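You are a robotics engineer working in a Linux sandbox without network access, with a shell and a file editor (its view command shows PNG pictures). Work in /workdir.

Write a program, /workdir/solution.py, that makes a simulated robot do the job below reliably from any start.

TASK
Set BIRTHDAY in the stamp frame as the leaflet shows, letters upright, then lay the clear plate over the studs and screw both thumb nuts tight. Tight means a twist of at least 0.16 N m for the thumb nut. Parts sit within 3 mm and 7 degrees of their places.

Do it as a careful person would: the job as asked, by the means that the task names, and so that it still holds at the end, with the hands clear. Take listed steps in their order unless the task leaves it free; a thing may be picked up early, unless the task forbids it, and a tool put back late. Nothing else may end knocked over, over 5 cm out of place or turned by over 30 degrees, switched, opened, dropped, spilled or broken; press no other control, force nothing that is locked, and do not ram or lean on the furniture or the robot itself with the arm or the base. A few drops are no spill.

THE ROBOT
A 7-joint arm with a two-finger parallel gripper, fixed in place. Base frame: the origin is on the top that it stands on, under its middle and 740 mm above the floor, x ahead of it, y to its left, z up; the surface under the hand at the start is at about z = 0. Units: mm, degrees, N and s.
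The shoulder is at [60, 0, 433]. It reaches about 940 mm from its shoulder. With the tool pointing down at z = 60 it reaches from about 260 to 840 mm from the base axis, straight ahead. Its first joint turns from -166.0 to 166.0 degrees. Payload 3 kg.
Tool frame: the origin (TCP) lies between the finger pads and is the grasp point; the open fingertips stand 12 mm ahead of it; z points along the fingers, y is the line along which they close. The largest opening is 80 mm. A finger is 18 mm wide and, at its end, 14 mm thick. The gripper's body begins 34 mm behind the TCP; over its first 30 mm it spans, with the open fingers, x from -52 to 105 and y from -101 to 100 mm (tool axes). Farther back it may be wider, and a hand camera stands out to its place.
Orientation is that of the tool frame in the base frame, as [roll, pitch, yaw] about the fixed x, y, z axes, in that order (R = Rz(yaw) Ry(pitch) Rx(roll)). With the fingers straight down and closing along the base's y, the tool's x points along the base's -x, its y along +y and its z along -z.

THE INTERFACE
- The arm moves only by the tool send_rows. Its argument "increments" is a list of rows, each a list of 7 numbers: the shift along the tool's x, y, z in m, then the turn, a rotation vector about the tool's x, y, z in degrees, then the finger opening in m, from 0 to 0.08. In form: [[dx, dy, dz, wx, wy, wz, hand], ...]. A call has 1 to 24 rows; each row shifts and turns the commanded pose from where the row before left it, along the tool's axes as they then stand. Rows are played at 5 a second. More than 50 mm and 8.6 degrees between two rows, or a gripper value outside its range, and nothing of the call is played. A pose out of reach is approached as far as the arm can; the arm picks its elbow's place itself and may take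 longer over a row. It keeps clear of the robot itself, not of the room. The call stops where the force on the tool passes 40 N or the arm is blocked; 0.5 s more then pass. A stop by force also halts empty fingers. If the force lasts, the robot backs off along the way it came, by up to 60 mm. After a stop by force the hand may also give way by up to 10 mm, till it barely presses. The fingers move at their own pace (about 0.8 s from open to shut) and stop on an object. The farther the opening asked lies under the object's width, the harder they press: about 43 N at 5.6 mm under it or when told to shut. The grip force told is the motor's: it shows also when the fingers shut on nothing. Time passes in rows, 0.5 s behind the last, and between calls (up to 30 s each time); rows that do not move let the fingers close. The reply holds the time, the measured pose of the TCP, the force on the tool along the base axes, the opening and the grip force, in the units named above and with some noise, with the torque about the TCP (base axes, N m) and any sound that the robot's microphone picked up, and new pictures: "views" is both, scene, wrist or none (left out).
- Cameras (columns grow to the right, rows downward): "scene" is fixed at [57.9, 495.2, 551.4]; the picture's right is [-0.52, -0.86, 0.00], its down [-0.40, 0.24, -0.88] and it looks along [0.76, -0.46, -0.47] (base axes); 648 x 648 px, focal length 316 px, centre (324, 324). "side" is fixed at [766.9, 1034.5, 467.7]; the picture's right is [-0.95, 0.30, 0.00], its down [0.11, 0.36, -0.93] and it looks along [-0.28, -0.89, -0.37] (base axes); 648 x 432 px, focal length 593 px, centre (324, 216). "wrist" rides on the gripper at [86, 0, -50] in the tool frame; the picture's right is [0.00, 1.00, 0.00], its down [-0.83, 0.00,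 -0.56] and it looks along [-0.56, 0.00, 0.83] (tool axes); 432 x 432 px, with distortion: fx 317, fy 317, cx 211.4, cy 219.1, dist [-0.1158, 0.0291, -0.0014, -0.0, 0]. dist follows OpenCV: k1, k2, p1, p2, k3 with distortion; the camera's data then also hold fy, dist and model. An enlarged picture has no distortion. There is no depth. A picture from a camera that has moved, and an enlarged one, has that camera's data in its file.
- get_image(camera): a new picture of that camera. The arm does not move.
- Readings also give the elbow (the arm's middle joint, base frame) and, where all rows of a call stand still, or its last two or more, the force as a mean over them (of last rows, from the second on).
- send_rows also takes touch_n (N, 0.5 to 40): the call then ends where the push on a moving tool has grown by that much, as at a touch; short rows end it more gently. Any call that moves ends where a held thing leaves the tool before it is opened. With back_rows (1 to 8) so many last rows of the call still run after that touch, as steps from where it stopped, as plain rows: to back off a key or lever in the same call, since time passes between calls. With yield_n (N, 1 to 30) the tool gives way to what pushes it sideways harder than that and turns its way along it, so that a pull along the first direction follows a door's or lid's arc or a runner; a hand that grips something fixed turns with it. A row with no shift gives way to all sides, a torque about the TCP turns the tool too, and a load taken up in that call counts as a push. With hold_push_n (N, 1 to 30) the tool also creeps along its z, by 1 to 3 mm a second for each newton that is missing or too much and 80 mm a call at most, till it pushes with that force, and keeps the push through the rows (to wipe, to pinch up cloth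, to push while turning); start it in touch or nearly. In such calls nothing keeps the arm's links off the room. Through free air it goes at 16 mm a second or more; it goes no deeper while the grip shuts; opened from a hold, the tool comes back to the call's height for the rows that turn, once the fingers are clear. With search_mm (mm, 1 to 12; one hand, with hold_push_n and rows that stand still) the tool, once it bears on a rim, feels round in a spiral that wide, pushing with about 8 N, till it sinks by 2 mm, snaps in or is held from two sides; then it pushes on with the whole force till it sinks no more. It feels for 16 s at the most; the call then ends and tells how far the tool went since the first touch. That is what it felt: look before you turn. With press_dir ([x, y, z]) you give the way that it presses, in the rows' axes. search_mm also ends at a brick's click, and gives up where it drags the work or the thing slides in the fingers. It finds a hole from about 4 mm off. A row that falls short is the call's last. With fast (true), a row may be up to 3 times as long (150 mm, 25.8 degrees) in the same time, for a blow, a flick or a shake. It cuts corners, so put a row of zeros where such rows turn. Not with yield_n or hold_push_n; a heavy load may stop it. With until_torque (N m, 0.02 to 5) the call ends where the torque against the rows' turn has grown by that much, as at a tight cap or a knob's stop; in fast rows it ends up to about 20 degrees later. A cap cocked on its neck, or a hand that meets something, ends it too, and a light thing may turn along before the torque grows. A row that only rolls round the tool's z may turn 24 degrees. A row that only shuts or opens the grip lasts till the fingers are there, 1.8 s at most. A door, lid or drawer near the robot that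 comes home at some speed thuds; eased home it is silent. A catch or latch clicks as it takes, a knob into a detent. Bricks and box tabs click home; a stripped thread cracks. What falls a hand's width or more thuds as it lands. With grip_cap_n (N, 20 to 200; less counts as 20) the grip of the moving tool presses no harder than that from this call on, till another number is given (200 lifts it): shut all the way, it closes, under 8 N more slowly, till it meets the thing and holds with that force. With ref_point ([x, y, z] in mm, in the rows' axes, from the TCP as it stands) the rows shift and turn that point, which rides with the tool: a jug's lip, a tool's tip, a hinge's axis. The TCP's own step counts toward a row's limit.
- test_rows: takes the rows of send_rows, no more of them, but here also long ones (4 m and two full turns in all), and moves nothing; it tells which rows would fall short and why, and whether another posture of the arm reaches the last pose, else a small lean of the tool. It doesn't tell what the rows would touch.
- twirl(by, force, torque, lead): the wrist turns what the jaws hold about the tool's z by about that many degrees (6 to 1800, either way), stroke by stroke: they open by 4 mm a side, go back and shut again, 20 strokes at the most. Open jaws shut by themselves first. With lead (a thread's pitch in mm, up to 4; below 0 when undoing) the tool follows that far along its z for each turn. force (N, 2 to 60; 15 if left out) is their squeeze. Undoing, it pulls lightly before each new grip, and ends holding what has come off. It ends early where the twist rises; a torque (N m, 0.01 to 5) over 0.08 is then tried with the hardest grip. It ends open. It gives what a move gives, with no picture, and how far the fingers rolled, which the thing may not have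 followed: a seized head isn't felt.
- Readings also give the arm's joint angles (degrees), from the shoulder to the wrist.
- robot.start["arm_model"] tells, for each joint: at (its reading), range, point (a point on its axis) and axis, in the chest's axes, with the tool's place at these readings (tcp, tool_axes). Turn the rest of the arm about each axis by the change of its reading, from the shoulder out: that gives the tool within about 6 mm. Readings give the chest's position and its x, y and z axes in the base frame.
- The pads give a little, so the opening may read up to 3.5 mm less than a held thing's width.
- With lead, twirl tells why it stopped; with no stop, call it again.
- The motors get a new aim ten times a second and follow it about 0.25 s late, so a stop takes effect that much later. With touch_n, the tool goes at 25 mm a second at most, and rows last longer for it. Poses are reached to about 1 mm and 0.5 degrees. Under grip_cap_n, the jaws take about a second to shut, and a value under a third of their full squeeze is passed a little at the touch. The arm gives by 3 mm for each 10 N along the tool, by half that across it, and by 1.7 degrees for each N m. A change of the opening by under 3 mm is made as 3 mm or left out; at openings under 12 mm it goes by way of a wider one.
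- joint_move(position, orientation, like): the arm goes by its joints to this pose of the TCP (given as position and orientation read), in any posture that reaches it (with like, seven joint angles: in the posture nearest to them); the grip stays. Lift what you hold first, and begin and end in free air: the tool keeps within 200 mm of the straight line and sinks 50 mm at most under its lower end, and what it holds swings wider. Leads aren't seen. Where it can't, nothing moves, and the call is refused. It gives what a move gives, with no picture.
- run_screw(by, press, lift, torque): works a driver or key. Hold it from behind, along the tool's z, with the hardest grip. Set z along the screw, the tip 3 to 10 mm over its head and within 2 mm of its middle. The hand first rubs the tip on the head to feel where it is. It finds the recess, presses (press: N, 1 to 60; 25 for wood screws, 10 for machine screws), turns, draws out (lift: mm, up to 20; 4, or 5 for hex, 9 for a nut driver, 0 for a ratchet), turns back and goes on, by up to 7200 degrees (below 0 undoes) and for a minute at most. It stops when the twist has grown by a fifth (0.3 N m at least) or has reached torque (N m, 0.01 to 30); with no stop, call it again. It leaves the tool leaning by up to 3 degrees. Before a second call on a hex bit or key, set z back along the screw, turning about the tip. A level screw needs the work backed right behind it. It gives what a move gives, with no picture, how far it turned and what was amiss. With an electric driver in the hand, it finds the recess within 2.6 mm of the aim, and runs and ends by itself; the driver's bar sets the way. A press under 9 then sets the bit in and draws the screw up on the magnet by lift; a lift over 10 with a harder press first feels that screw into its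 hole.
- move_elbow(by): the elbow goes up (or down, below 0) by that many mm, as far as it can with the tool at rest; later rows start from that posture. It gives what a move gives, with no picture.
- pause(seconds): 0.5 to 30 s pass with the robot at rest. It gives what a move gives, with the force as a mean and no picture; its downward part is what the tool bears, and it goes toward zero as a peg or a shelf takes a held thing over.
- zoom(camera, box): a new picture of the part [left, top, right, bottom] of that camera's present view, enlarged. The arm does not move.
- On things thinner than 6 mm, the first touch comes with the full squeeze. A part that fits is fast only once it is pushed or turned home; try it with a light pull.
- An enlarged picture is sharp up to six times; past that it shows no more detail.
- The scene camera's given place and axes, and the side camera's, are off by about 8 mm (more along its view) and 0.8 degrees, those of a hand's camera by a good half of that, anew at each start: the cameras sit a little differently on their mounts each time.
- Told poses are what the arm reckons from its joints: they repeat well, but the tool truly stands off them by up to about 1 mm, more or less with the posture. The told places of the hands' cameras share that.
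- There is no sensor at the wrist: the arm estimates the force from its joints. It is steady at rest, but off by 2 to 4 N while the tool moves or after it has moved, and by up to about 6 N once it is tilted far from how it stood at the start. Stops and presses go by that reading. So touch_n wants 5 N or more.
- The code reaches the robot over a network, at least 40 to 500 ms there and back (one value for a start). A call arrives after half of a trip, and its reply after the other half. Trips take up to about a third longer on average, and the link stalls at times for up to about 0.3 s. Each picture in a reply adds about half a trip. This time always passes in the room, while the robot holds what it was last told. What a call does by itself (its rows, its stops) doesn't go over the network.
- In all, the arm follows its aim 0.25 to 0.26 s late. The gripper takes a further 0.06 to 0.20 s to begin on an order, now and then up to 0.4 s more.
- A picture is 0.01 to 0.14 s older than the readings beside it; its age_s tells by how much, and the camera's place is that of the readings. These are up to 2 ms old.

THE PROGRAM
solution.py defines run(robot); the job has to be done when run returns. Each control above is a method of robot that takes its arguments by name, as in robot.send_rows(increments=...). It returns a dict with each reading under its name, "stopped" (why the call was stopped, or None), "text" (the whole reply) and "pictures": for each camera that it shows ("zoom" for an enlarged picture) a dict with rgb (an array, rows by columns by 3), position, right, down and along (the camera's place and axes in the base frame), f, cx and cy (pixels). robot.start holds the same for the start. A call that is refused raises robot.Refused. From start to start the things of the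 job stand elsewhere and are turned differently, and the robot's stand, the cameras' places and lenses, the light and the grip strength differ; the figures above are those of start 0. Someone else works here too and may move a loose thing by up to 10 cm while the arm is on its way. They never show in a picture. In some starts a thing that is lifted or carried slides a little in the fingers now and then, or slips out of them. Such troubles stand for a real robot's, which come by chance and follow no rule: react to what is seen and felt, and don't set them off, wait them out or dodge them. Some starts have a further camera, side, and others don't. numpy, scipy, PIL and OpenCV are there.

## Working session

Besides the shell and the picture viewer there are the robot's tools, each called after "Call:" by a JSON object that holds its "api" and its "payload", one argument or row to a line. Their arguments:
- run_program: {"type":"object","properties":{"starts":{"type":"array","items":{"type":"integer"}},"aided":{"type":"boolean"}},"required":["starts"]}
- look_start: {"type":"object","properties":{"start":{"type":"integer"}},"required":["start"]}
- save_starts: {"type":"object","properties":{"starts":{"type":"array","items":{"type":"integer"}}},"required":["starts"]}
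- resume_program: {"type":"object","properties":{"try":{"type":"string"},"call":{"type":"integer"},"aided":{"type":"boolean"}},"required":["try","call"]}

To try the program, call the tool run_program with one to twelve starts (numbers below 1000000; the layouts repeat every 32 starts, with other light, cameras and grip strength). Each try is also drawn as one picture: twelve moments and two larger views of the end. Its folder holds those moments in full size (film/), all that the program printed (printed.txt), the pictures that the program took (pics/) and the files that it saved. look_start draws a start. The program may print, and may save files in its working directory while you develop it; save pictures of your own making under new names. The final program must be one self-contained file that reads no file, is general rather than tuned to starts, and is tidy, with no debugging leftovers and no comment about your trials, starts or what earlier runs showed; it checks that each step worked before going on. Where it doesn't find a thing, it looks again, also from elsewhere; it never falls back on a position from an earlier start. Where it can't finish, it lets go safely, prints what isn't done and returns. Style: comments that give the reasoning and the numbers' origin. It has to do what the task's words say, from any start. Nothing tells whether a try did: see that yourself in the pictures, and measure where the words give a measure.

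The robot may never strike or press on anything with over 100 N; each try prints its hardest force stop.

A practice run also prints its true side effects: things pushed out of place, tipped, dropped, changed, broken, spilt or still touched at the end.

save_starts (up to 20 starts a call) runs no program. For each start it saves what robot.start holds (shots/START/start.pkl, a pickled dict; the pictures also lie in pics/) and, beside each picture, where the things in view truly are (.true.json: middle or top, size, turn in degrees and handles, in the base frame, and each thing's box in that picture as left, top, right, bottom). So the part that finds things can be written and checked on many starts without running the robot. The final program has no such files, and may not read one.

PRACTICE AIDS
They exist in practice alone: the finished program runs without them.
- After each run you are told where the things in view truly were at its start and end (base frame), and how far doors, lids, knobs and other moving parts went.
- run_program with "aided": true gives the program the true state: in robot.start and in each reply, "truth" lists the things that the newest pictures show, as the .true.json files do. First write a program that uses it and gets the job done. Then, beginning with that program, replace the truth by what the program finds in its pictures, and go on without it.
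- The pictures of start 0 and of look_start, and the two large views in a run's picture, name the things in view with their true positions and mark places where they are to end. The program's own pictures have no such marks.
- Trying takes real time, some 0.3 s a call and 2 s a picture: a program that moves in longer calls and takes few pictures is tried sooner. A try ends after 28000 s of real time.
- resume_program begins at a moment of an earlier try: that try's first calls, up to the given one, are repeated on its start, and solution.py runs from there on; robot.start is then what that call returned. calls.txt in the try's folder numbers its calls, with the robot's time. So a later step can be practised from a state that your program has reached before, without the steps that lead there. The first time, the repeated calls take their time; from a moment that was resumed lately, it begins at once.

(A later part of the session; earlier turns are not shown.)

Call:
{"api": "run_program", "payload": {
  "starts": [76,77,78,79,80,81,82,83,84,85,86,87],
  "aided": true
}}

```text
start 76: the program ran to its end; ended at 701 s after 452 calls; force stops 0; side effects: none; picture: runs/057_start76/film.png
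truly, at the start (base frame, mm): teal letter peg middle [382.0, -387.0, 17.0], turned -108.0 degrees; red letter peg middle [427.0, -354.0, 17.0], turned -161.0 degrees; pink letter peg middle [257.0, -241.0, 17.0], turned -109.0 degrees; green letter peg middle [60.0, -664.0, 17.0], turned 113.0 degrees; purple letter peg middle [216.0, -306.0, 17.0], turned -145.0 degrees; yellow letter peg middle [262.0, -341.0, 17.0], turned 129.0 degrees; orange letter peg middle [107.0, -190.0, 17.0], turned 24.0 degrees; blue letter peg middle [71.0, -435.0, 17.0], turned 80.0 degrees; clear clamp plate middle [61.0, -540.0, 21.0], turned 135.0 degrees; thumb nut middle [-44.0, -399.0, 16.0], turned -4.0 degrees; thumb nut middle [19.0, -407.0, 7.0], turned -146.0 degrees; clamp board middle [22.0, -501.0, 9.0], turned 135.0 degrees; grey letter peg middle [198.0, -513.0, 23.0], turned 135.0 degrees; birthday stamp leaflet middle [-162.0, -536.0, 133.0], turned 134.0 degrees; letter rack middle [221.0, -490.0, 9.0], turned 135.0 degrees; stamp frame middle [12.0, -302.0, 34.0], turned 135.0 degrees
truly, at the end (base frame, mm): teal letter peg middle [6.0, -297.0, 25.0], turned 135.0 degrees; red letter peg middle [55.0, -345.0, 25.0], turned 135.0 degrees; pink letter peg middle [-29.0, -261.0, 25.0], turned 135.0 degrees; green letter peg middle [19.0, -309.0, 25.0], turned 135.0 degrees; purple letter peg middle [-17.0, -273.0, 25.0], turned 135.0 degrees; yellow letter peg middle [31.0, -321.0, 25.0], turned 135.0 degrees; orange letter peg middle [42.0, -333.0, 25.0], turned 135.0 degrees; blue letter peg middle [-6.0, -285.0, 25.0], turned 135.0 degrees; clear clamp plate middle [-1.0, -292.0, 53.0], turned 136.0 degrees; thumb nut middle [-44.0, -399.0, 16.0], turned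 -4.0 degrees; thumb nut middle [19.0, -407.0, 7.0], turned -146.0 degrees; stamp frame middle [13.0, -303.0, 34.0], turned 135.0 degrees; clamp board middle [22.0, -501.0, 9.0], turned 135.0 degrees; birthday stamp leaflet middle [-162.0, -536.0, 133.0], turned 134.0 degrees; grey letter peg middle [198.0, -513.0, 23.0], turned 135.0 degrees; letter rack middle [221.0, -490.0, 9.0], turned 135.0 degrees
Not done: lay the plate, tighten both nuts. The reason: the plate cannot be put down as it is held.

start 77: the program ran to its end; ended at 1328 s after 718 calls; force stops 0; side effects: none; picture: runs/057_start77/film.png
truly, at the start (base frame, mm): teal letter peg middle [221.0, 411.0, 17.0], turned -124.0 degrees; red letter peg middle [487.0, 214.0, 17.0], turned -23.0 degrees; pink letter peg middle [542.0, 570.0, 17.0], turned -75.0 degrees; green letter peg middle [251.0, 326.0, 17.0], turned 1.0 degrees; purple letter peg middle [520.0, 95.0, 17.0], turned -151.0 degrees; yellow letter peg middle [607.0, 278.0, 17.0], turned 154.0 degrees; orange letter peg middle [478.0, 494.0, 17.0], turned -55.0 degrees; blue letter peg middle [661.0, 295.0, 17.0], turned 7.0 degrees; clear clamp plate middle [413.0, 546.0, 21.0], turned 44.0 degrees; thumb nut middle [516.0, 533.0, 7.0], turned 111.0 degrees; thumb nut middle [642.0, 397.0, 7.0], turned 68.0 degrees; grey letter peg middle [406.0, 368.0, 23.0], turned 45.0 degrees; birthday stamp leaflet middle [373.0, 741.0, 133.0], turned 49.0 degrees; letter rack middle [430.0, 345.0, 9.0], turned 45.0 degrees; brown letter peg middle [425.0, 293.0, 23.0], turned 45.0 degrees; clamp board middle [453.0, 584.0, 9.0], turned 44.0 degrees
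truly, at the end (base frame, mm): teal letter peg middle [623.0, 560.0, 25.0], turned 45.0 degrees; red letter peg middle [575.0, 511.0, 25.0], turned 45.0 degrees; pink letter peg middle [659.0, 595.0, 25.0], turned 45.0 degrees; green letter peg middle [611.0, 548.0, 25.0], turned 45.0 degrees; purple letter peg middle [647.0, 584.0, 25.0], turned 45.0 degrees; yellow letter peg middle [599.0, 536.0, 25.0], turned 45.0 degrees; orange letter peg middle [588.0, 524.0, 25.0], turned 45.0 degrees; blue letter peg middle [636.0, 572.0, 25.0], turned 45.0 degrees; clear clamp plate middle [618.0, 554.0, 44.0], turned -135.0 degrees; thumb nut middle [557.0, 493.0, 54.0], turned 15.0 degrees; thumb nut middle [678.0, 614.0, 54.0], turned 79.0 degrees; stamp frame middle [618.0, 553.0, 34.0], turned 45.0 degrees; clamp board middle [453.0, 584.0, 9.0], turned 44.0 degrees; birthday stamp leaflet middle [373.0, 741.0, 133.0], turned 49.0 degrees; grey letter peg middle [406.0, 368.0, 23.0], turned 45.0 degrees; letter rack middle [430.0, 345.0, 9.0], turned 45.0 degrees
The first nut is tight: the pads slipped on it at about 0.31 N m.
The second nut is tight: the pads slipped on it at about 0.30 N m.
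BIRTHDAY is set, the plate is on and both nuts are tight.

start 78: the program ran to its end; ended at 957 s after 616 calls; force stops 0; side effects: none; picture: runs/057_start78/film.png
truly, at the start (base frame, mm): teal letter peg middle [425.0, 380.0, 17.0], turned 80.0 degrees; red letter peg middle [146.0, 342.0, 17.0], turned -140.0 degrees; pink letter peg middle [238.0, 286.0, 17.0], turned -43.0 degrees; green letter peg middle [482.0, 174.0, 17.0], turned 95.0 degrees; purple letter peg middle [369.0, 106.0, 17.0], turned -134.0 degrees; yellow letter peg middle [280.0, 306.0, 17.0], turned 50.0 degrees; orange letter peg middle [629.0, 270.0, 17.0], turned -106.0 degrees; blue letter peg middle [393.0, 411.0, 17.0], turned 142.0 degrees; clear clamp plate middle [327.0, 440.0, 21.0], turned 45.0 degrees; thumb nut middle [439.0, 636.0, 7.0], turned -157.0 degrees; thumb nut middle [622.0, 397.0, 7.0], turned 55.0 degrees; grey letter peg middle [336.0, 297.0, 23.0], turned 45.0 degrees; birthday stamp leaflet middle [266.0, 646.0, 133.0], turned 45.0 degrees; letter rack middle [359.0, 274.0, 9.0], turned 45.0 degrees; brown letter peg middle [354.0, 222.0, 23.0], turned 45.0 degrees; clamp board middle [366.0, 479.0, 9.0], turned 45.0 degrees
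truly, at the end (base frame, mm): teal letter peg middle [553.0, 488.0, 25.0], turned 45.0 degrees; red letter peg middle [504.0, 441.0, 25.0], turned 45.0 degrees; pink letter peg middle [589.0, 525.0, 25.0], turned 45.0 degrees; green letter peg middle [540.0, 477.0, 25.0], turned 45.0 degrees; purple letter peg middle [577.0, 513.0, 25.0], turned 45.0 degrees; yellow letter peg middle [528.0, 465.0, 25.0], turned 45.0 degrees; orange letter peg middle [516.0, 453.0, 25.0], turned 45.0 degrees; blue letter peg middle [565.0, 500.0, 25.0], turned 45.0 degrees; clear clamp plate middle [546.0, 482.0, 44.0], turned 44.0 degrees; thumb nut middle [608.0, 543.0, 54.0], turned 92.0 degrees; thumb nut middle [485.0, 422.0, 54.0], turned 66.0 degrees; stamp frame middle [547.0, 483.0, 34.0], turned 45.0 degrees; brush stand middle [787.0, 723.0, 20.0], turned 45.0 degrees; clamp board middle [366.0, 479.0, 9.0], turned 45.0 degrees; birthday stamp leaflet middle [266.0, 646.0, 133.0], turned 45.0 degrees; grey letter peg middle [336.0, 297.0, 23.0], turned 45.0 degrees
The first nut is tight: the pads slipped on it at about 0.25 N m.
The second nut is tight: the pads slipped on it at about 0.25 N m.
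BIRTHDAY is set, the plate is on and both nuts are tight.

start 79: the program ran to its end; ended at 1173 s after 719 calls; force stops 0; side effects: none; picture: runs/057_start79/film.png
truly, at the start (base frame, mm): teal letter peg middle [381.0, 399.0, 17.0], turned 118.0 degrees; red letter peg middle [164.0, 469.0, 17.0], turned 137.0 degrees; pink letter peg middle [282.0, 269.0, 17.0], turned -178.0 degrees; green letter peg middle [480.0, 377.0, 17.0], turned -143.0 degrees; purple letter peg middle [10.0, 445.0, 17.0], turned 158.0 degrees; yellow letter peg middle [477.0, 545.0, 17.0], turned -174.0 degrees; orange letter peg middle [397.0, 485.0, 17.0], turned -13.0 degrees; blue letter peg middle [328.0, 304.0, 17.0], turned 121.0 degrees; clear clamp plate middle [134.0, 570.0, 21.0], turned 39.0 degrees; thumb nut middle [395.0, 328.0, 7.0], turned 72.0 degrees; thumb nut middle [373.0, 750.0, 7.0], turned -44.0 degrees; brown letter peg middle [212.0, 364.0, 23.0], turned 45.0 degrees; grey letter peg middle [194.0, 439.0, 23.0], turned 45.0 degrees; letter rack middle [217.0, 415.0, 9.0], turned 45.0 degrees; stamp frame middle [405.0, 624.0, 34.0], turned 45.0 degrees; clamp board middle [177.0, 605.0, 9.0], turned 39.0 degrees
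truly, at the end (base frame, mm): teal letter peg middle [410.0, 630.0, 25.0], turned 45.0 degrees; red letter peg middle [362.0, 582.0, 25.0], turned 45.0 degrees; pink letter peg middle [446.0, 666.0, 25.0], turned 45.0 degrees; green letter peg middle [398.0, 618.0, 25.0], turned 45.0 degrees; purple letter peg middle [434.0, 654.0, 25.0], turned 45.0 degrees; yellow letter peg middle [386.0, 606.0, 25.0], turned 45.0 degrees; orange letter peg middle [374.0, 594.0, 25.0], turned 45.0 degrees; blue letter peg middle [423.0, 642.0, 25.0], turned 45.0 degrees; clear clamp plate middle [405.0, 624.0, 44.0], turned -135.0 degrees; thumb nut middle [343.0, 563.0, 54.0], turned 102.0 degrees; thumb nut middle [465.0, 684.0, 54.0], turned -17.0 degrees; stamp frame middle [404.0, 624.0, 34.0], turned 45.0 degrees; green brush head middle [529.0, 932.0, 34.0], turned -135.0 degrees; brush stand middle [645.0, 865.0, 20.0], turned 45.0 degrees; red brush head middle [562.0, 965.0, 34.0], turned -135.0 degrees; clamp board middle [177.0, 605.0, 9.0], turned 39.0 degrees
The first nut is tight: the pads slipped on it at about 0.27 N m.
The second nut is tight: the pads slipped on it at about 0.26 N m.
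BIRTHDAY is set, the plate is on and both nuts are tight.

start 80: the program ran to its end; ended at 1376 s after 816 calls; force stops 0; side effects: none; picture: runs/057_start80/film.png
truly, at the start (base frame, mm): teal letter peg middle [523.0, 530.0, 17.0], turned 59.0 degrees; red letter peg middle [474.0, 109.0, 17.0], turned 60.0 degrees; pink letter peg middle [392.0, 270.0, 17.0], turned 48.0 degrees; green letter peg middle [427.0, 61.0, 17.0], turned 152.0 degrees; purple letter peg middle [534.0, 168.0, 17.0], turned -18.0 degrees; yellow letter peg middle [750.0, 339.0, 17.0], turned -138.0 degrees; orange letter peg middle [411.0, 235.0, 17.0], turned -142.0 degrees; blue letter peg middle [360.0, 396.0, 17.0], turned 173.0 degrees; clear clamp plate middle [638.0, 171.0, 21.0], turned -135.0 degrees; thumb nut middle [773.0, 374.0, 7.0], turned 142.0 degrees; thumb nut middle [520.0, 87.0, 16.0], turned 99.0 degrees
truly, at the end (base frame, mm): teal letter peg middle [438.0, 148.0, 25.0], turned -135.0 degrees; red letter peg middle [486.0, 196.0, 25.0], turned -136.0 degrees; pink letter peg middle [402.0, 112.0, 25.0], turned -135.0 degrees; green letter peg middle [450.0, 160.0, 25.0], turned -136.0 degrees; purple letter peg middle [414.0, 124.0, 25.0], turned -135.0 degrees; yellow letter peg middle [462.0, 172.0, 25.0], turned -135.0 degrees; orange letter peg middle [474.0, 184.0, 25.0], turned -136.0 degrees; blue letter peg middle [426.0, 136.0, 25.0], turned -135.0 degrees; clear clamp plate middle [445.0, 153.0, 44.0], turned -135.0 degrees; thumb nut middle [505.0, 214.0, 54.0], turned -72.0 degrees; thumb nut middle [383.0, 93.0, 54.0], turned 110.0 degrees; stamp frame middle [444.0, 154.0, 34.0], turned -135.0 degrees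; clamp board middle [599.0, 132.0, 9.0], turned -135.0 degrees; grey letter peg middle [654.0, 339.0, 23.0], turned -135.0 degrees; letter rack middle [631.0, 362.0, 9.0], turned -135.0 degrees; brown letter peg middle [636.0, 414.0, 23.0], turned -135.0 degrees
The first nut is tight: the pads slipped on it at about 0.25 N m.
The second nut is tight: the pads slipped on it at about 0.24 N m.
BIRTHDAY is set, the plate is on and both nuts are tight.

start 81: the program ran to its end; ended at 1204 s after 723 calls; force stops 0; side effects: none; picture: runs/057_start81/film.png
truly, at the start (base frame, mm): teal letter peg middle [694.0, 209.0, 17.0], turned -113.0 degrees; red letter peg middle [481.0, 34.0, 17.0], turned -147.0 degrees; pink letter peg middle [628.0, 5.0, 17.0], turned 116.0 degrees; green letter peg middle [413.0, 206.0, 17.0], turned -152.0 degrees; purple letter peg middle [392.0, 133.0, 17.0], turned -72.0 degrees; yellow letter peg middle [727.0, -27.0, 17.0], turned -71.0 degrees; orange letter peg middle [697.0, 50.0, 17.0], turned 161.0 degrees; blue letter peg middle [533.0, -16.0, 17.0], turned 25.0 degrees; clear clamp plate middle [707.0, 305.0, 21.0], turned -5.0 degrees; thumb nut middle [444.0, 299.0, 7.0], turned 73.0 degrees; thumb nut middle [761.0, 88.0, 7.0], turned 8.0 degrees; brown letter peg middle [508.0, 107.0, 23.0], turned 0.0 degrees; letter rack middle [548.0, 140.0, 9.0], turned 0.0 degrees; grey letter peg middle [548.0, 173.0, 23.0], turned 0.0 degrees
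truly, at the end (base frame, mm): teal letter peg middle [837.0, 155.0, 25.0], turned 0.0 degrees; red letter peg middle [768.0, 155.0, 25.0], turned 0.0 degrees; pink letter peg middle [888.0, 155.0, 25.0], turned 0.0 degrees; green letter peg middle [820.0, 155.0, 25.0], turned 0.0 degrees; purple letter peg middle [871.0, 155.0, 25.0], turned 0.0 degrees; yellow letter peg middle [802.0, 155.0, 25.0], turned 0.0 degrees; orange letter peg middle [786.0, 155.0, 25.0], turned 0.0 degrees; blue letter peg middle [854.0, 155.0, 25.0], turned 0.0 degrees; clear clamp plate middle [827.0, 155.0, 44.0], turned 180.0 degrees; thumb nut middle [914.0, 155.0, 54.0], turned 32.0 degrees; thumb nut middle [742.0, 155.0, 54.0], turned -78.0 degrees; stamp frame middle [828.0, 155.0, 34.0], turned 0.0 degrees; clamp board middle [761.0, 300.0, 9.0], turned -5.0 degrees; grey letter peg middle [548.0, 173.0, 23.0], turned 0.0 degrees; letter rack middle [548.0, 140.0, 9.0], turned 0.0 degrees; birthday stamp leaflet middle [715.0, 469.0, 133.0], turned -1.0 degrees
The first nut is tight: the pads slipped on it at about 0.26 N m.
The second nut is tight: the pads slipped on it at about 0.26 N m.
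BIRTHDAY is set, the plate is on and both nuts are tight.

start 82: the program ran to its end; ended at 1650 s after 862 calls; force stops 0; side effects: none; picture: runs/057_start82/film.png
truly, at the start (base frame, mm): teal letter peg middle [596.0, 507.0, 17.0], turned 152.0 degrees; red letter peg middle [624.0, 420.0, 17.0], turned -124.0 degrees; pink letter peg middle [310.0, 433.0, 17.0], turned -82.0 degrees; green letter peg middle [572.0, 286.0, 17.0], turned 8.0 degrees; purple letter peg middle [346.0, 307.0, 17.0], turned -97.0 degrees; yellow letter peg middle [432.0, 695.0, 17.0], turned -57.0 degrees; orange letter peg middle [549.0, 405.0, 17.0], turned -172.0 degrees; blue letter peg middle [502.0, 305.0, 17.0], turned 121.0 degrees; clear clamp plate middle [406.0, 567.0, 21.0], turned 46.0 degrees; thumb nut middle [361.0, 618.0, 7.0], turned 135.0 degrees; thumb nut middle [489.0, 585.0, 10.0], turned 13.0 degrees
truly, at the end (base frame, mm): teal letter peg middle [623.0, 630.0, 25.0], turned 45.0 degrees; red letter peg middle [575.0, 583.0, 25.0], turned 45.0 degrees; pink letter peg middle [660.0, 666.0, 25.0], turned 45.0 degrees; green letter peg middle [611.0, 618.0, 25.0], turned 45.0 degrees; purple letter peg middle [647.0, 654.0, 25.0], turned 45.0 degrees; yellow letter peg middle [599.0, 606.0, 25.0], turned 45.0 degrees; orange letter peg middle [587.0, 594.0, 25.0], turned 45.0 degrees; blue letter peg middle [635.0, 642.0, 25.0], turned 45.0 degrees; clear clamp plate middle [617.0, 625.0, 44.0], turned 44.0 degrees; thumb nut middle [678.0, 685.0, 54.0], turned 30.0 degrees; thumb nut middle [556.0, 564.0, 54.0], turned -60.0 degrees; stamp frame middle [617.0, 624.0, 34.0], turned 45.0 degrees; clamp board middle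 [444.0, 606.0, 9.0], turned 46.0 degrees; grey letter peg middle [406.0, 439.0, 23.0], turned 45.0 degrees; letter rack middle [429.0, 416.0, 9.0], turned 45.0 degrees; brown letter peg middle [425.0, 364.0, 23.0], turned 45.0 degrees
The first nut is tight: the pads slipped on it at about 0.28 N m.
The second nut is tight: the pads slipped on it at about 0.28 N m.
BIRTHDAY is set, the plate is on and both nuts are tight.

start 83: the program ran to its end; ended at 1296 s after 802 calls; force stops 0; side effects: none; picture: runs/057_start83/film.png
truly, at the start (base frame, mm): teal letter peg middle [454.0, -83.0, 17.0], turned 56.0 degrees; red letter peg middle [442.0, -10.0, 17.0], turned -121.0 degrees; pink letter peg middle [415.0, 226.0, 17.0], turned -33.0 degrees; green letter peg middle [458.0, -128.0, 17.0], turned 33.0 degrees; purple letter peg middle [625.0, 80.0, 8.0], turned -2.0 degrees; yellow letter peg middle [643.0, 24.0, 17.0], turned 50.0 degrees; orange letter peg middle [367.0, 209.0, 17.0], turned -103.0 degrees; blue letter peg middle [500.0, -73.0, 17.0], turned 49.0 degrees; clear clamp plate middle [580.0, 242.0, 21.0], turned -2.0 degrees; thumb nut middle [567.0, -87.0, 7.0], turned -173.0 degrees; thumb nut middle [722.0, 174.0, 7.0], turned -31.0 degrees; grey letter peg middle [498.0, 123.0, 23.0], turned 0.0 degrees; birthday stamp leaflet middle [620.0, 409.0, 133.0], turned 1.0 degrees; brown letter peg middle [458.0, 57.0, 23.0], turned 0.0 degrees; letter rack middle [498.0, 90.0, 9.0], turned 0.0 degrees; clamp board middle [635.0, 240.0, 9.0], turned -2.0 degrees
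truly, at the end (base frame, mm): teal letter peg middle [787.0, 105.0, 25.0], turned 0.0 degrees; red letter peg middle [719.0, 105.0, 25.0], turned 0.0 degrees; pink letter peg middle [838.0, 104.0, 25.0], turned 0.0 degrees; green letter peg middle [770.0, 105.0, 25.0], turned 0.0 degrees; purple letter peg middle [821.0, 105.0, 25.0], turned 0.0 degrees; yellow letter peg middle [753.0, 105.0, 25.0], turned 0.0 degrees; orange letter peg middle [736.0, 105.0, 25.0], turned 0.0 degrees; blue letter peg middle [804.0, 105.0, 25.0], turned 0.0 degrees; clear clamp plate middle [778.0, 106.0, 44.0], turned 180.0 degrees; thumb nut middle [692.0, 105.0, 54.0], turned 165.0 degrees; thumb nut middle [864.0, 104.0, 54.0], turned 48.0 degrees; stamp frame middle [778.0, 105.0, 34.0], turned 0.0 degrees; green brush head middle [1083.0, 235.0, 34.0], turned 180.0 degrees; brush stand middle [1118.0, 105.0, 20.0], turned 0.0 degrees; clamp board middle [635.0, 240.0, 9.0], turned -2.0 degrees; red brush head middle [1130.0, 235.0, 34.0], turned 180.0 degrees
The first nut is tight: the pads slipped on it at about 0.26 N m.
The second nut is tight: the pads slipped on it at about 0.26 N m.
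BIRTHDAY is set, the plate is on and both nuts are tight.

start 84: the program ran to its end; ended at 1081 s after 751 calls; force stops 0; side effects: none; picture: runs/057_start84/film.png
truly, at the start (base frame, mm): teal letter peg middle [239.0, 738.0, 17.0], turned -55.0 degrees; red letter peg middle [303.0, 450.0, 17.0], turned -117.0 degrees; pink letter peg middle [135.0, 698.0, 17.0], turned -83.0 degrees; green letter peg middle [68.0, 565.0, 17.0], turned -25.0 degrees; purple letter peg middle [150.0, 657.0, 17.0], turned 175.0 degrees; yellow letter peg middle [325.0, 728.0, 17.0], turned 130.0 degrees; orange letter peg middle [34.0, 460.0, 17.0], turned 129.0 degrees; blue letter peg middle [106.0, 306.0, 17.0], turned -100.0 degrees; clear clamp plate middle [380.0, 508.0, 21.0], turned -90.0 degrees; thumb nut middle [191.0, 352.0, 7.0], turned -119.0 degrees; thumb nut middle [442.0, 533.0, 7.0], turned 175.0 degrees; brown letter peg middle [207.0, 643.0, 23.0], turned -90.0 degrees; letter rack middle [240.0, 603.0, 9.0], turned -90.0 degrees; grey letter peg middle [273.0, 603.0, 23.0], turned -90.0 degrees; stamp frame middle [255.0, 323.0, 34.0], turned -90.0 degrees
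truly, at the end (base frame, mm): teal letter peg middle [255.0, 314.0, 25.0], turned -89.0 degrees; red letter peg middle [255.0, 382.0, 25.0], turned -90.0 degrees; pink letter peg middle [255.0, 263.0, 25.0], turned -90.0 degrees; green letter peg middle [255.0, 331.0, 25.0], turned -90.0 degrees; purple letter peg middle [255.0, 280.0, 25.0], turned -90.0 degrees; yellow letter peg middle [255.0, 348.0, 25.0], turned -90.0 degrees; orange letter peg middle [255.0, 365.0, 25.0], turned -89.0 degrees; blue letter peg middle [255.0, 297.0, 25.0], turned -90.0 degrees; clear clamp plate middle [254.0, 324.0, 44.0], turned -90.0 degrees; thumb nut middle [255.0, 237.0, 54.0], turned -82.0 degrees; thumb nut middle [255.0, 409.0, 54.0], turned -142.0 degrees; stamp frame middle [255.0, 323.0, 34.0], turned -90.0 degrees; clamp board middle [380.0, 453.0, 9.0], turned -90.0 degrees; grey letter peg middle [273.0, 603.0, 23.0], turned -90.0 degrees; letter rack middle [240.0, 603.0, 9.0], turned -90.0 degrees; brown letter peg middle [207.0, 643.0, 23.0], turned -90.0 degrees
The first nut is tight: the pads slipped on it at about 0.23 N m.
The second nut is tight: the pads slipped on it at about 0.23 N m.
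BIRTHDAY is set, the plate is on and both nuts are tight.

start 85: the program ran to its end; ended at 1454 s after 911 calls; force stops 0; side effects: none; picture: runs/057_start85/film.png
truly, at the start (base frame, mm): teal letter peg middle [682.0, 303.0, 17.0], turned -11.0 degrees; red letter peg middle [560.0, 210.0, 10.0], turned 17.0 degrees; pink letter peg middle [587.0, 565.0, 17.0], turned -166.0 degrees; green letter peg middle [507.0, 506.0, 17.0], turned 176.0 degrees; purple letter peg middle [543.0, 413.0, 17.0], turned 65.0 degrees; yellow letter peg middle [759.0, 435.0, 17.0], turned -57.0 degrees; orange letter peg middle [363.0, 294.0, 17.0], turned -3.0 degrees; blue letter peg middle [470.0, 309.0, 17.0], turned 176.0 degrees; clear clamp plate middle [682.0, 195.0, 21.0], turned -134.0 degrees; thumb nut middle [776.0, 337.0, 7.0], turned 51.0 degrees; thumb nut middle [428.0, -66.0, 7.0], turned 102.0 degrees
truly, at the end (base frame, mm): teal letter peg middle [438.0, 148.0, 25.0], turned -134.0 degrees; red letter peg middle [486.0, 196.0, 25.0], turned -135.0 degrees; pink letter peg middle [402.0, 112.0, 25.0], turned -135.0 degrees; green letter peg middle [450.0, 160.0, 25.0], turned -134.0 degrees; purple letter peg middle [414.0, 124.0, 25.0], turned -134.0 degrees; yellow letter peg middle [462.0, 172.0, 25.0], turned -135.0 degrees; orange letter peg middle [474.0, 184.0, 25.0], turned -135.0 degrees; blue letter peg middle [426.0, 136.0, 25.0], turned -134.0 degrees; clear clamp plate middle [444.0, 154.0, 44.0], turned -135.0 degrees; thumb nut middle [383.0, 93.0, 54.0], turned 142.0 degrees; thumb nut middle [505.0, 215.0, 54.0], turned 148.0 degrees; stamp frame middle [444.0, 154.0, 34.0], turned -135.0 degrees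; clamp board middle [644.0, 156.0, 9.0], turned -134.0 degrees; grey letter peg middle [654.0, 339.0, 23.0], turned -135.0 degrees; letter rack middle [631.0, 362.0, 9.0], turned -135.0 degrees; brown letter peg middle [636.0, 414.0, 23.0], turned -135.0 degrees
The first nut is tight: the pads slipped on it at about 0.21 N m.
The second nut is tight: the pads slipped on it at about 0.21 N m.
BIRTHDAY is set, the plate is on and both nuts are tight.

start 86: the program ran to its end; ended at 1216 s after 830 calls; force stops 0; side effects: none; picture: runs/057_start86/film.png
truly, at the start (base frame, mm): teal letter peg middle [334.0, 652.0, 17.0], turned 109.0 degrees; red letter peg middle [389.0, 677.0, 17.0], turned -118.0 degrees; pink letter peg middle [80.0, 422.0, 17.0], turned 129.0 degrees; green letter peg middle [132.0, 606.0, 17.0], turned -21.0 degrees; purple letter peg middle [317.0, 434.0, 17.0], turned 105.0 degrees; yellow letter peg middle [375.0, 590.0, 17.0], turned -108.0 degrees; orange letter peg middle [315.0, 557.0, 17.0], turned -117.0 degrees; blue letter peg middle [151.0, 374.0, 17.0], turned 99.0 degrees; clear clamp plate middle [390.0, 430.0, 21.0], turned -92.0 degrees; thumb nut middle [93.0, 369.0, 7.0], turned -58.0 degrees; thumb nut middle [380.0, 132.0, 7.0], turned 146.0 degrees; clamp board middle [388.0, 376.0, 9.0], turned -92.0 degrees; stamp frame middle [255.0, 273.0, 34.0], turned -90.0 degrees; birthday stamp leaflet middle [562.0, 426.0, 133.0], turned -89.0 degrees; grey letter peg middle [273.0, 553.0, 23.0], turned -90.0 degrees; letter rack middle [240.0, 553.0, 9.0], turned -90.0 degrees
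truly, at the end (base frame, mm): teal letter peg middle [255.0, 265.0, 25.0], turned -89.0 degrees; red letter peg middle [255.0, 332.0, 25.0], turned -89.0 degrees; pink letter peg middle [255.0, 214.0, 25.0], turned -90.0 degrees; green letter peg middle [255.0, 282.0, 25.0], turned -89.0 degrees; purple letter peg middle [255.0, 231.0, 25.0], turned -89.0 degrees; yellow letter peg middle [255.0, 299.0, 25.0], turned -89.0 degrees; orange letter peg middle [255.0, 315.0, 25.0], turned -90.0 degrees; blue letter peg middle [255.0, 248.0, 25.0], turned -90.0 degrees; clear clamp plate middle [255.0, 274.0, 44.0], turned -90.0 degrees; thumb nut middle [255.0, 359.0, 54.0], turned -19.0 degrees; thumb nut middle [255.0, 187.0, 54.0], turned -177.0 degrees; stamp frame middle [255.0, 273.0, 34.0], turned -90.0 degrees; clamp board middle [388.0, 376.0, 9.0], turned -92.0 degrees; grey letter peg middle [273.0, 553.0, 23.0], turned -90.0 degrees; letter rack middle [240.0, 553.0, 9.0], turned -90.0 degrees; brown letter peg middle [207.0, 593.0, 23.0], turned -90.0 degrees
The first nut is tight: the pads slipped on it at about 0.27 N m.
The second nut is tight: the pads slipped on it at about 0.26 N m.
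BIRTHDAY is set, the plate is on and both nuts are tight.

start 87: the program ran to its end; ended at 1367 s after 801 calls; force stops 0; side effects: none; picture: runs/057_start87/film.png
truly, at the start (base frame, mm): teal letter peg middle [609.0, -133.0, 17.0], turned 79.0 degrees; red letter peg middle [476.0, -96.0, 17.0], turned -176.0 degrees; pink letter peg middle [837.0, 47.0, 17.0], turned -111.0 degrees; green letter peg middle [826.0, -37.0, 17.0], turned 83.0 degrees; purple letter peg middle [336.0, 207.0, 17.0], turned 57.0 degrees; yellow letter peg middle [436.0, 267.0, 17.0], turned -16.0 degrees; orange letter peg middle [401.0, 258.0, 17.0], turned 171.0 degrees; blue letter peg middle [631.0, 157.0, 17.0], turned -45.0 degrees; clear clamp plate middle [593.0, 230.0, 21.0], turned 0.0 degrees; thumb nut middle [712.0, -19.0, 7.0], turned -87.0 degrees; thumb nut middle [780.0, 275.0, 11.0], turned 120.0 degrees; brown letter peg middle [458.0, 57.0, 23.0], turned 0.0 degrees; letter rack middle [498.0, 90.0, 9.0], turned 0.0 degrees; grey letter peg middle [498.0, 123.0, 23.0], turned 0.0 degrees
truly, at the end (base frame, mm): teal letter peg middle [786.0, 105.0, 25.0], turned 0.0 degrees; red letter peg middle [718.0, 105.0, 25.0], turned 0.0 degrees; pink letter peg middle [837.0, 105.0, 25.0], turned 0.0 degrees; green letter peg middle [769.0, 105.0, 25.0], turned 0.0 degrees; purple letter peg middle [820.0, 105.0, 25.0], turned 0.0 degrees; yellow letter peg middle [752.0, 105.0, 25.0], turned 0.0 degrees; orange letter peg middle [735.0, 105.0, 25.0], turned 0.0 degrees; blue letter peg middle [803.0, 105.0, 25.0], turned 0.0 degrees; clear clamp plate middle [778.0, 105.0, 44.0], turned 0.0 degrees; thumb nut middle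 [691.0, 105.0, 54.0], turned -111.0 degrees; thumb nut middle [863.0, 105.0, 54.0], turned 112.0 degrees; stamp frame middle [777.0, 105.0, 34.0], turned 0.0 degrees; green brush head middle [1083.0, 235.0, 34.0], turned 180.0 degrees; brush stand middle [1118.0, 105.0, 20.0], turned 0.0 degrees; clamp board middle [648.0, 230.0, 9.0], turned 0.0 degrees; red brush head middle [1130.0, 235.0, 34.0], turned 180.0 degrees
The first nut is tight: the pads slipped on it at about 0.29 N m.
The second nut is tight: the pads slipped on it at about 0.30 N m.
BIRTHDAY is set, the plate is on and both nuts are tight.
```

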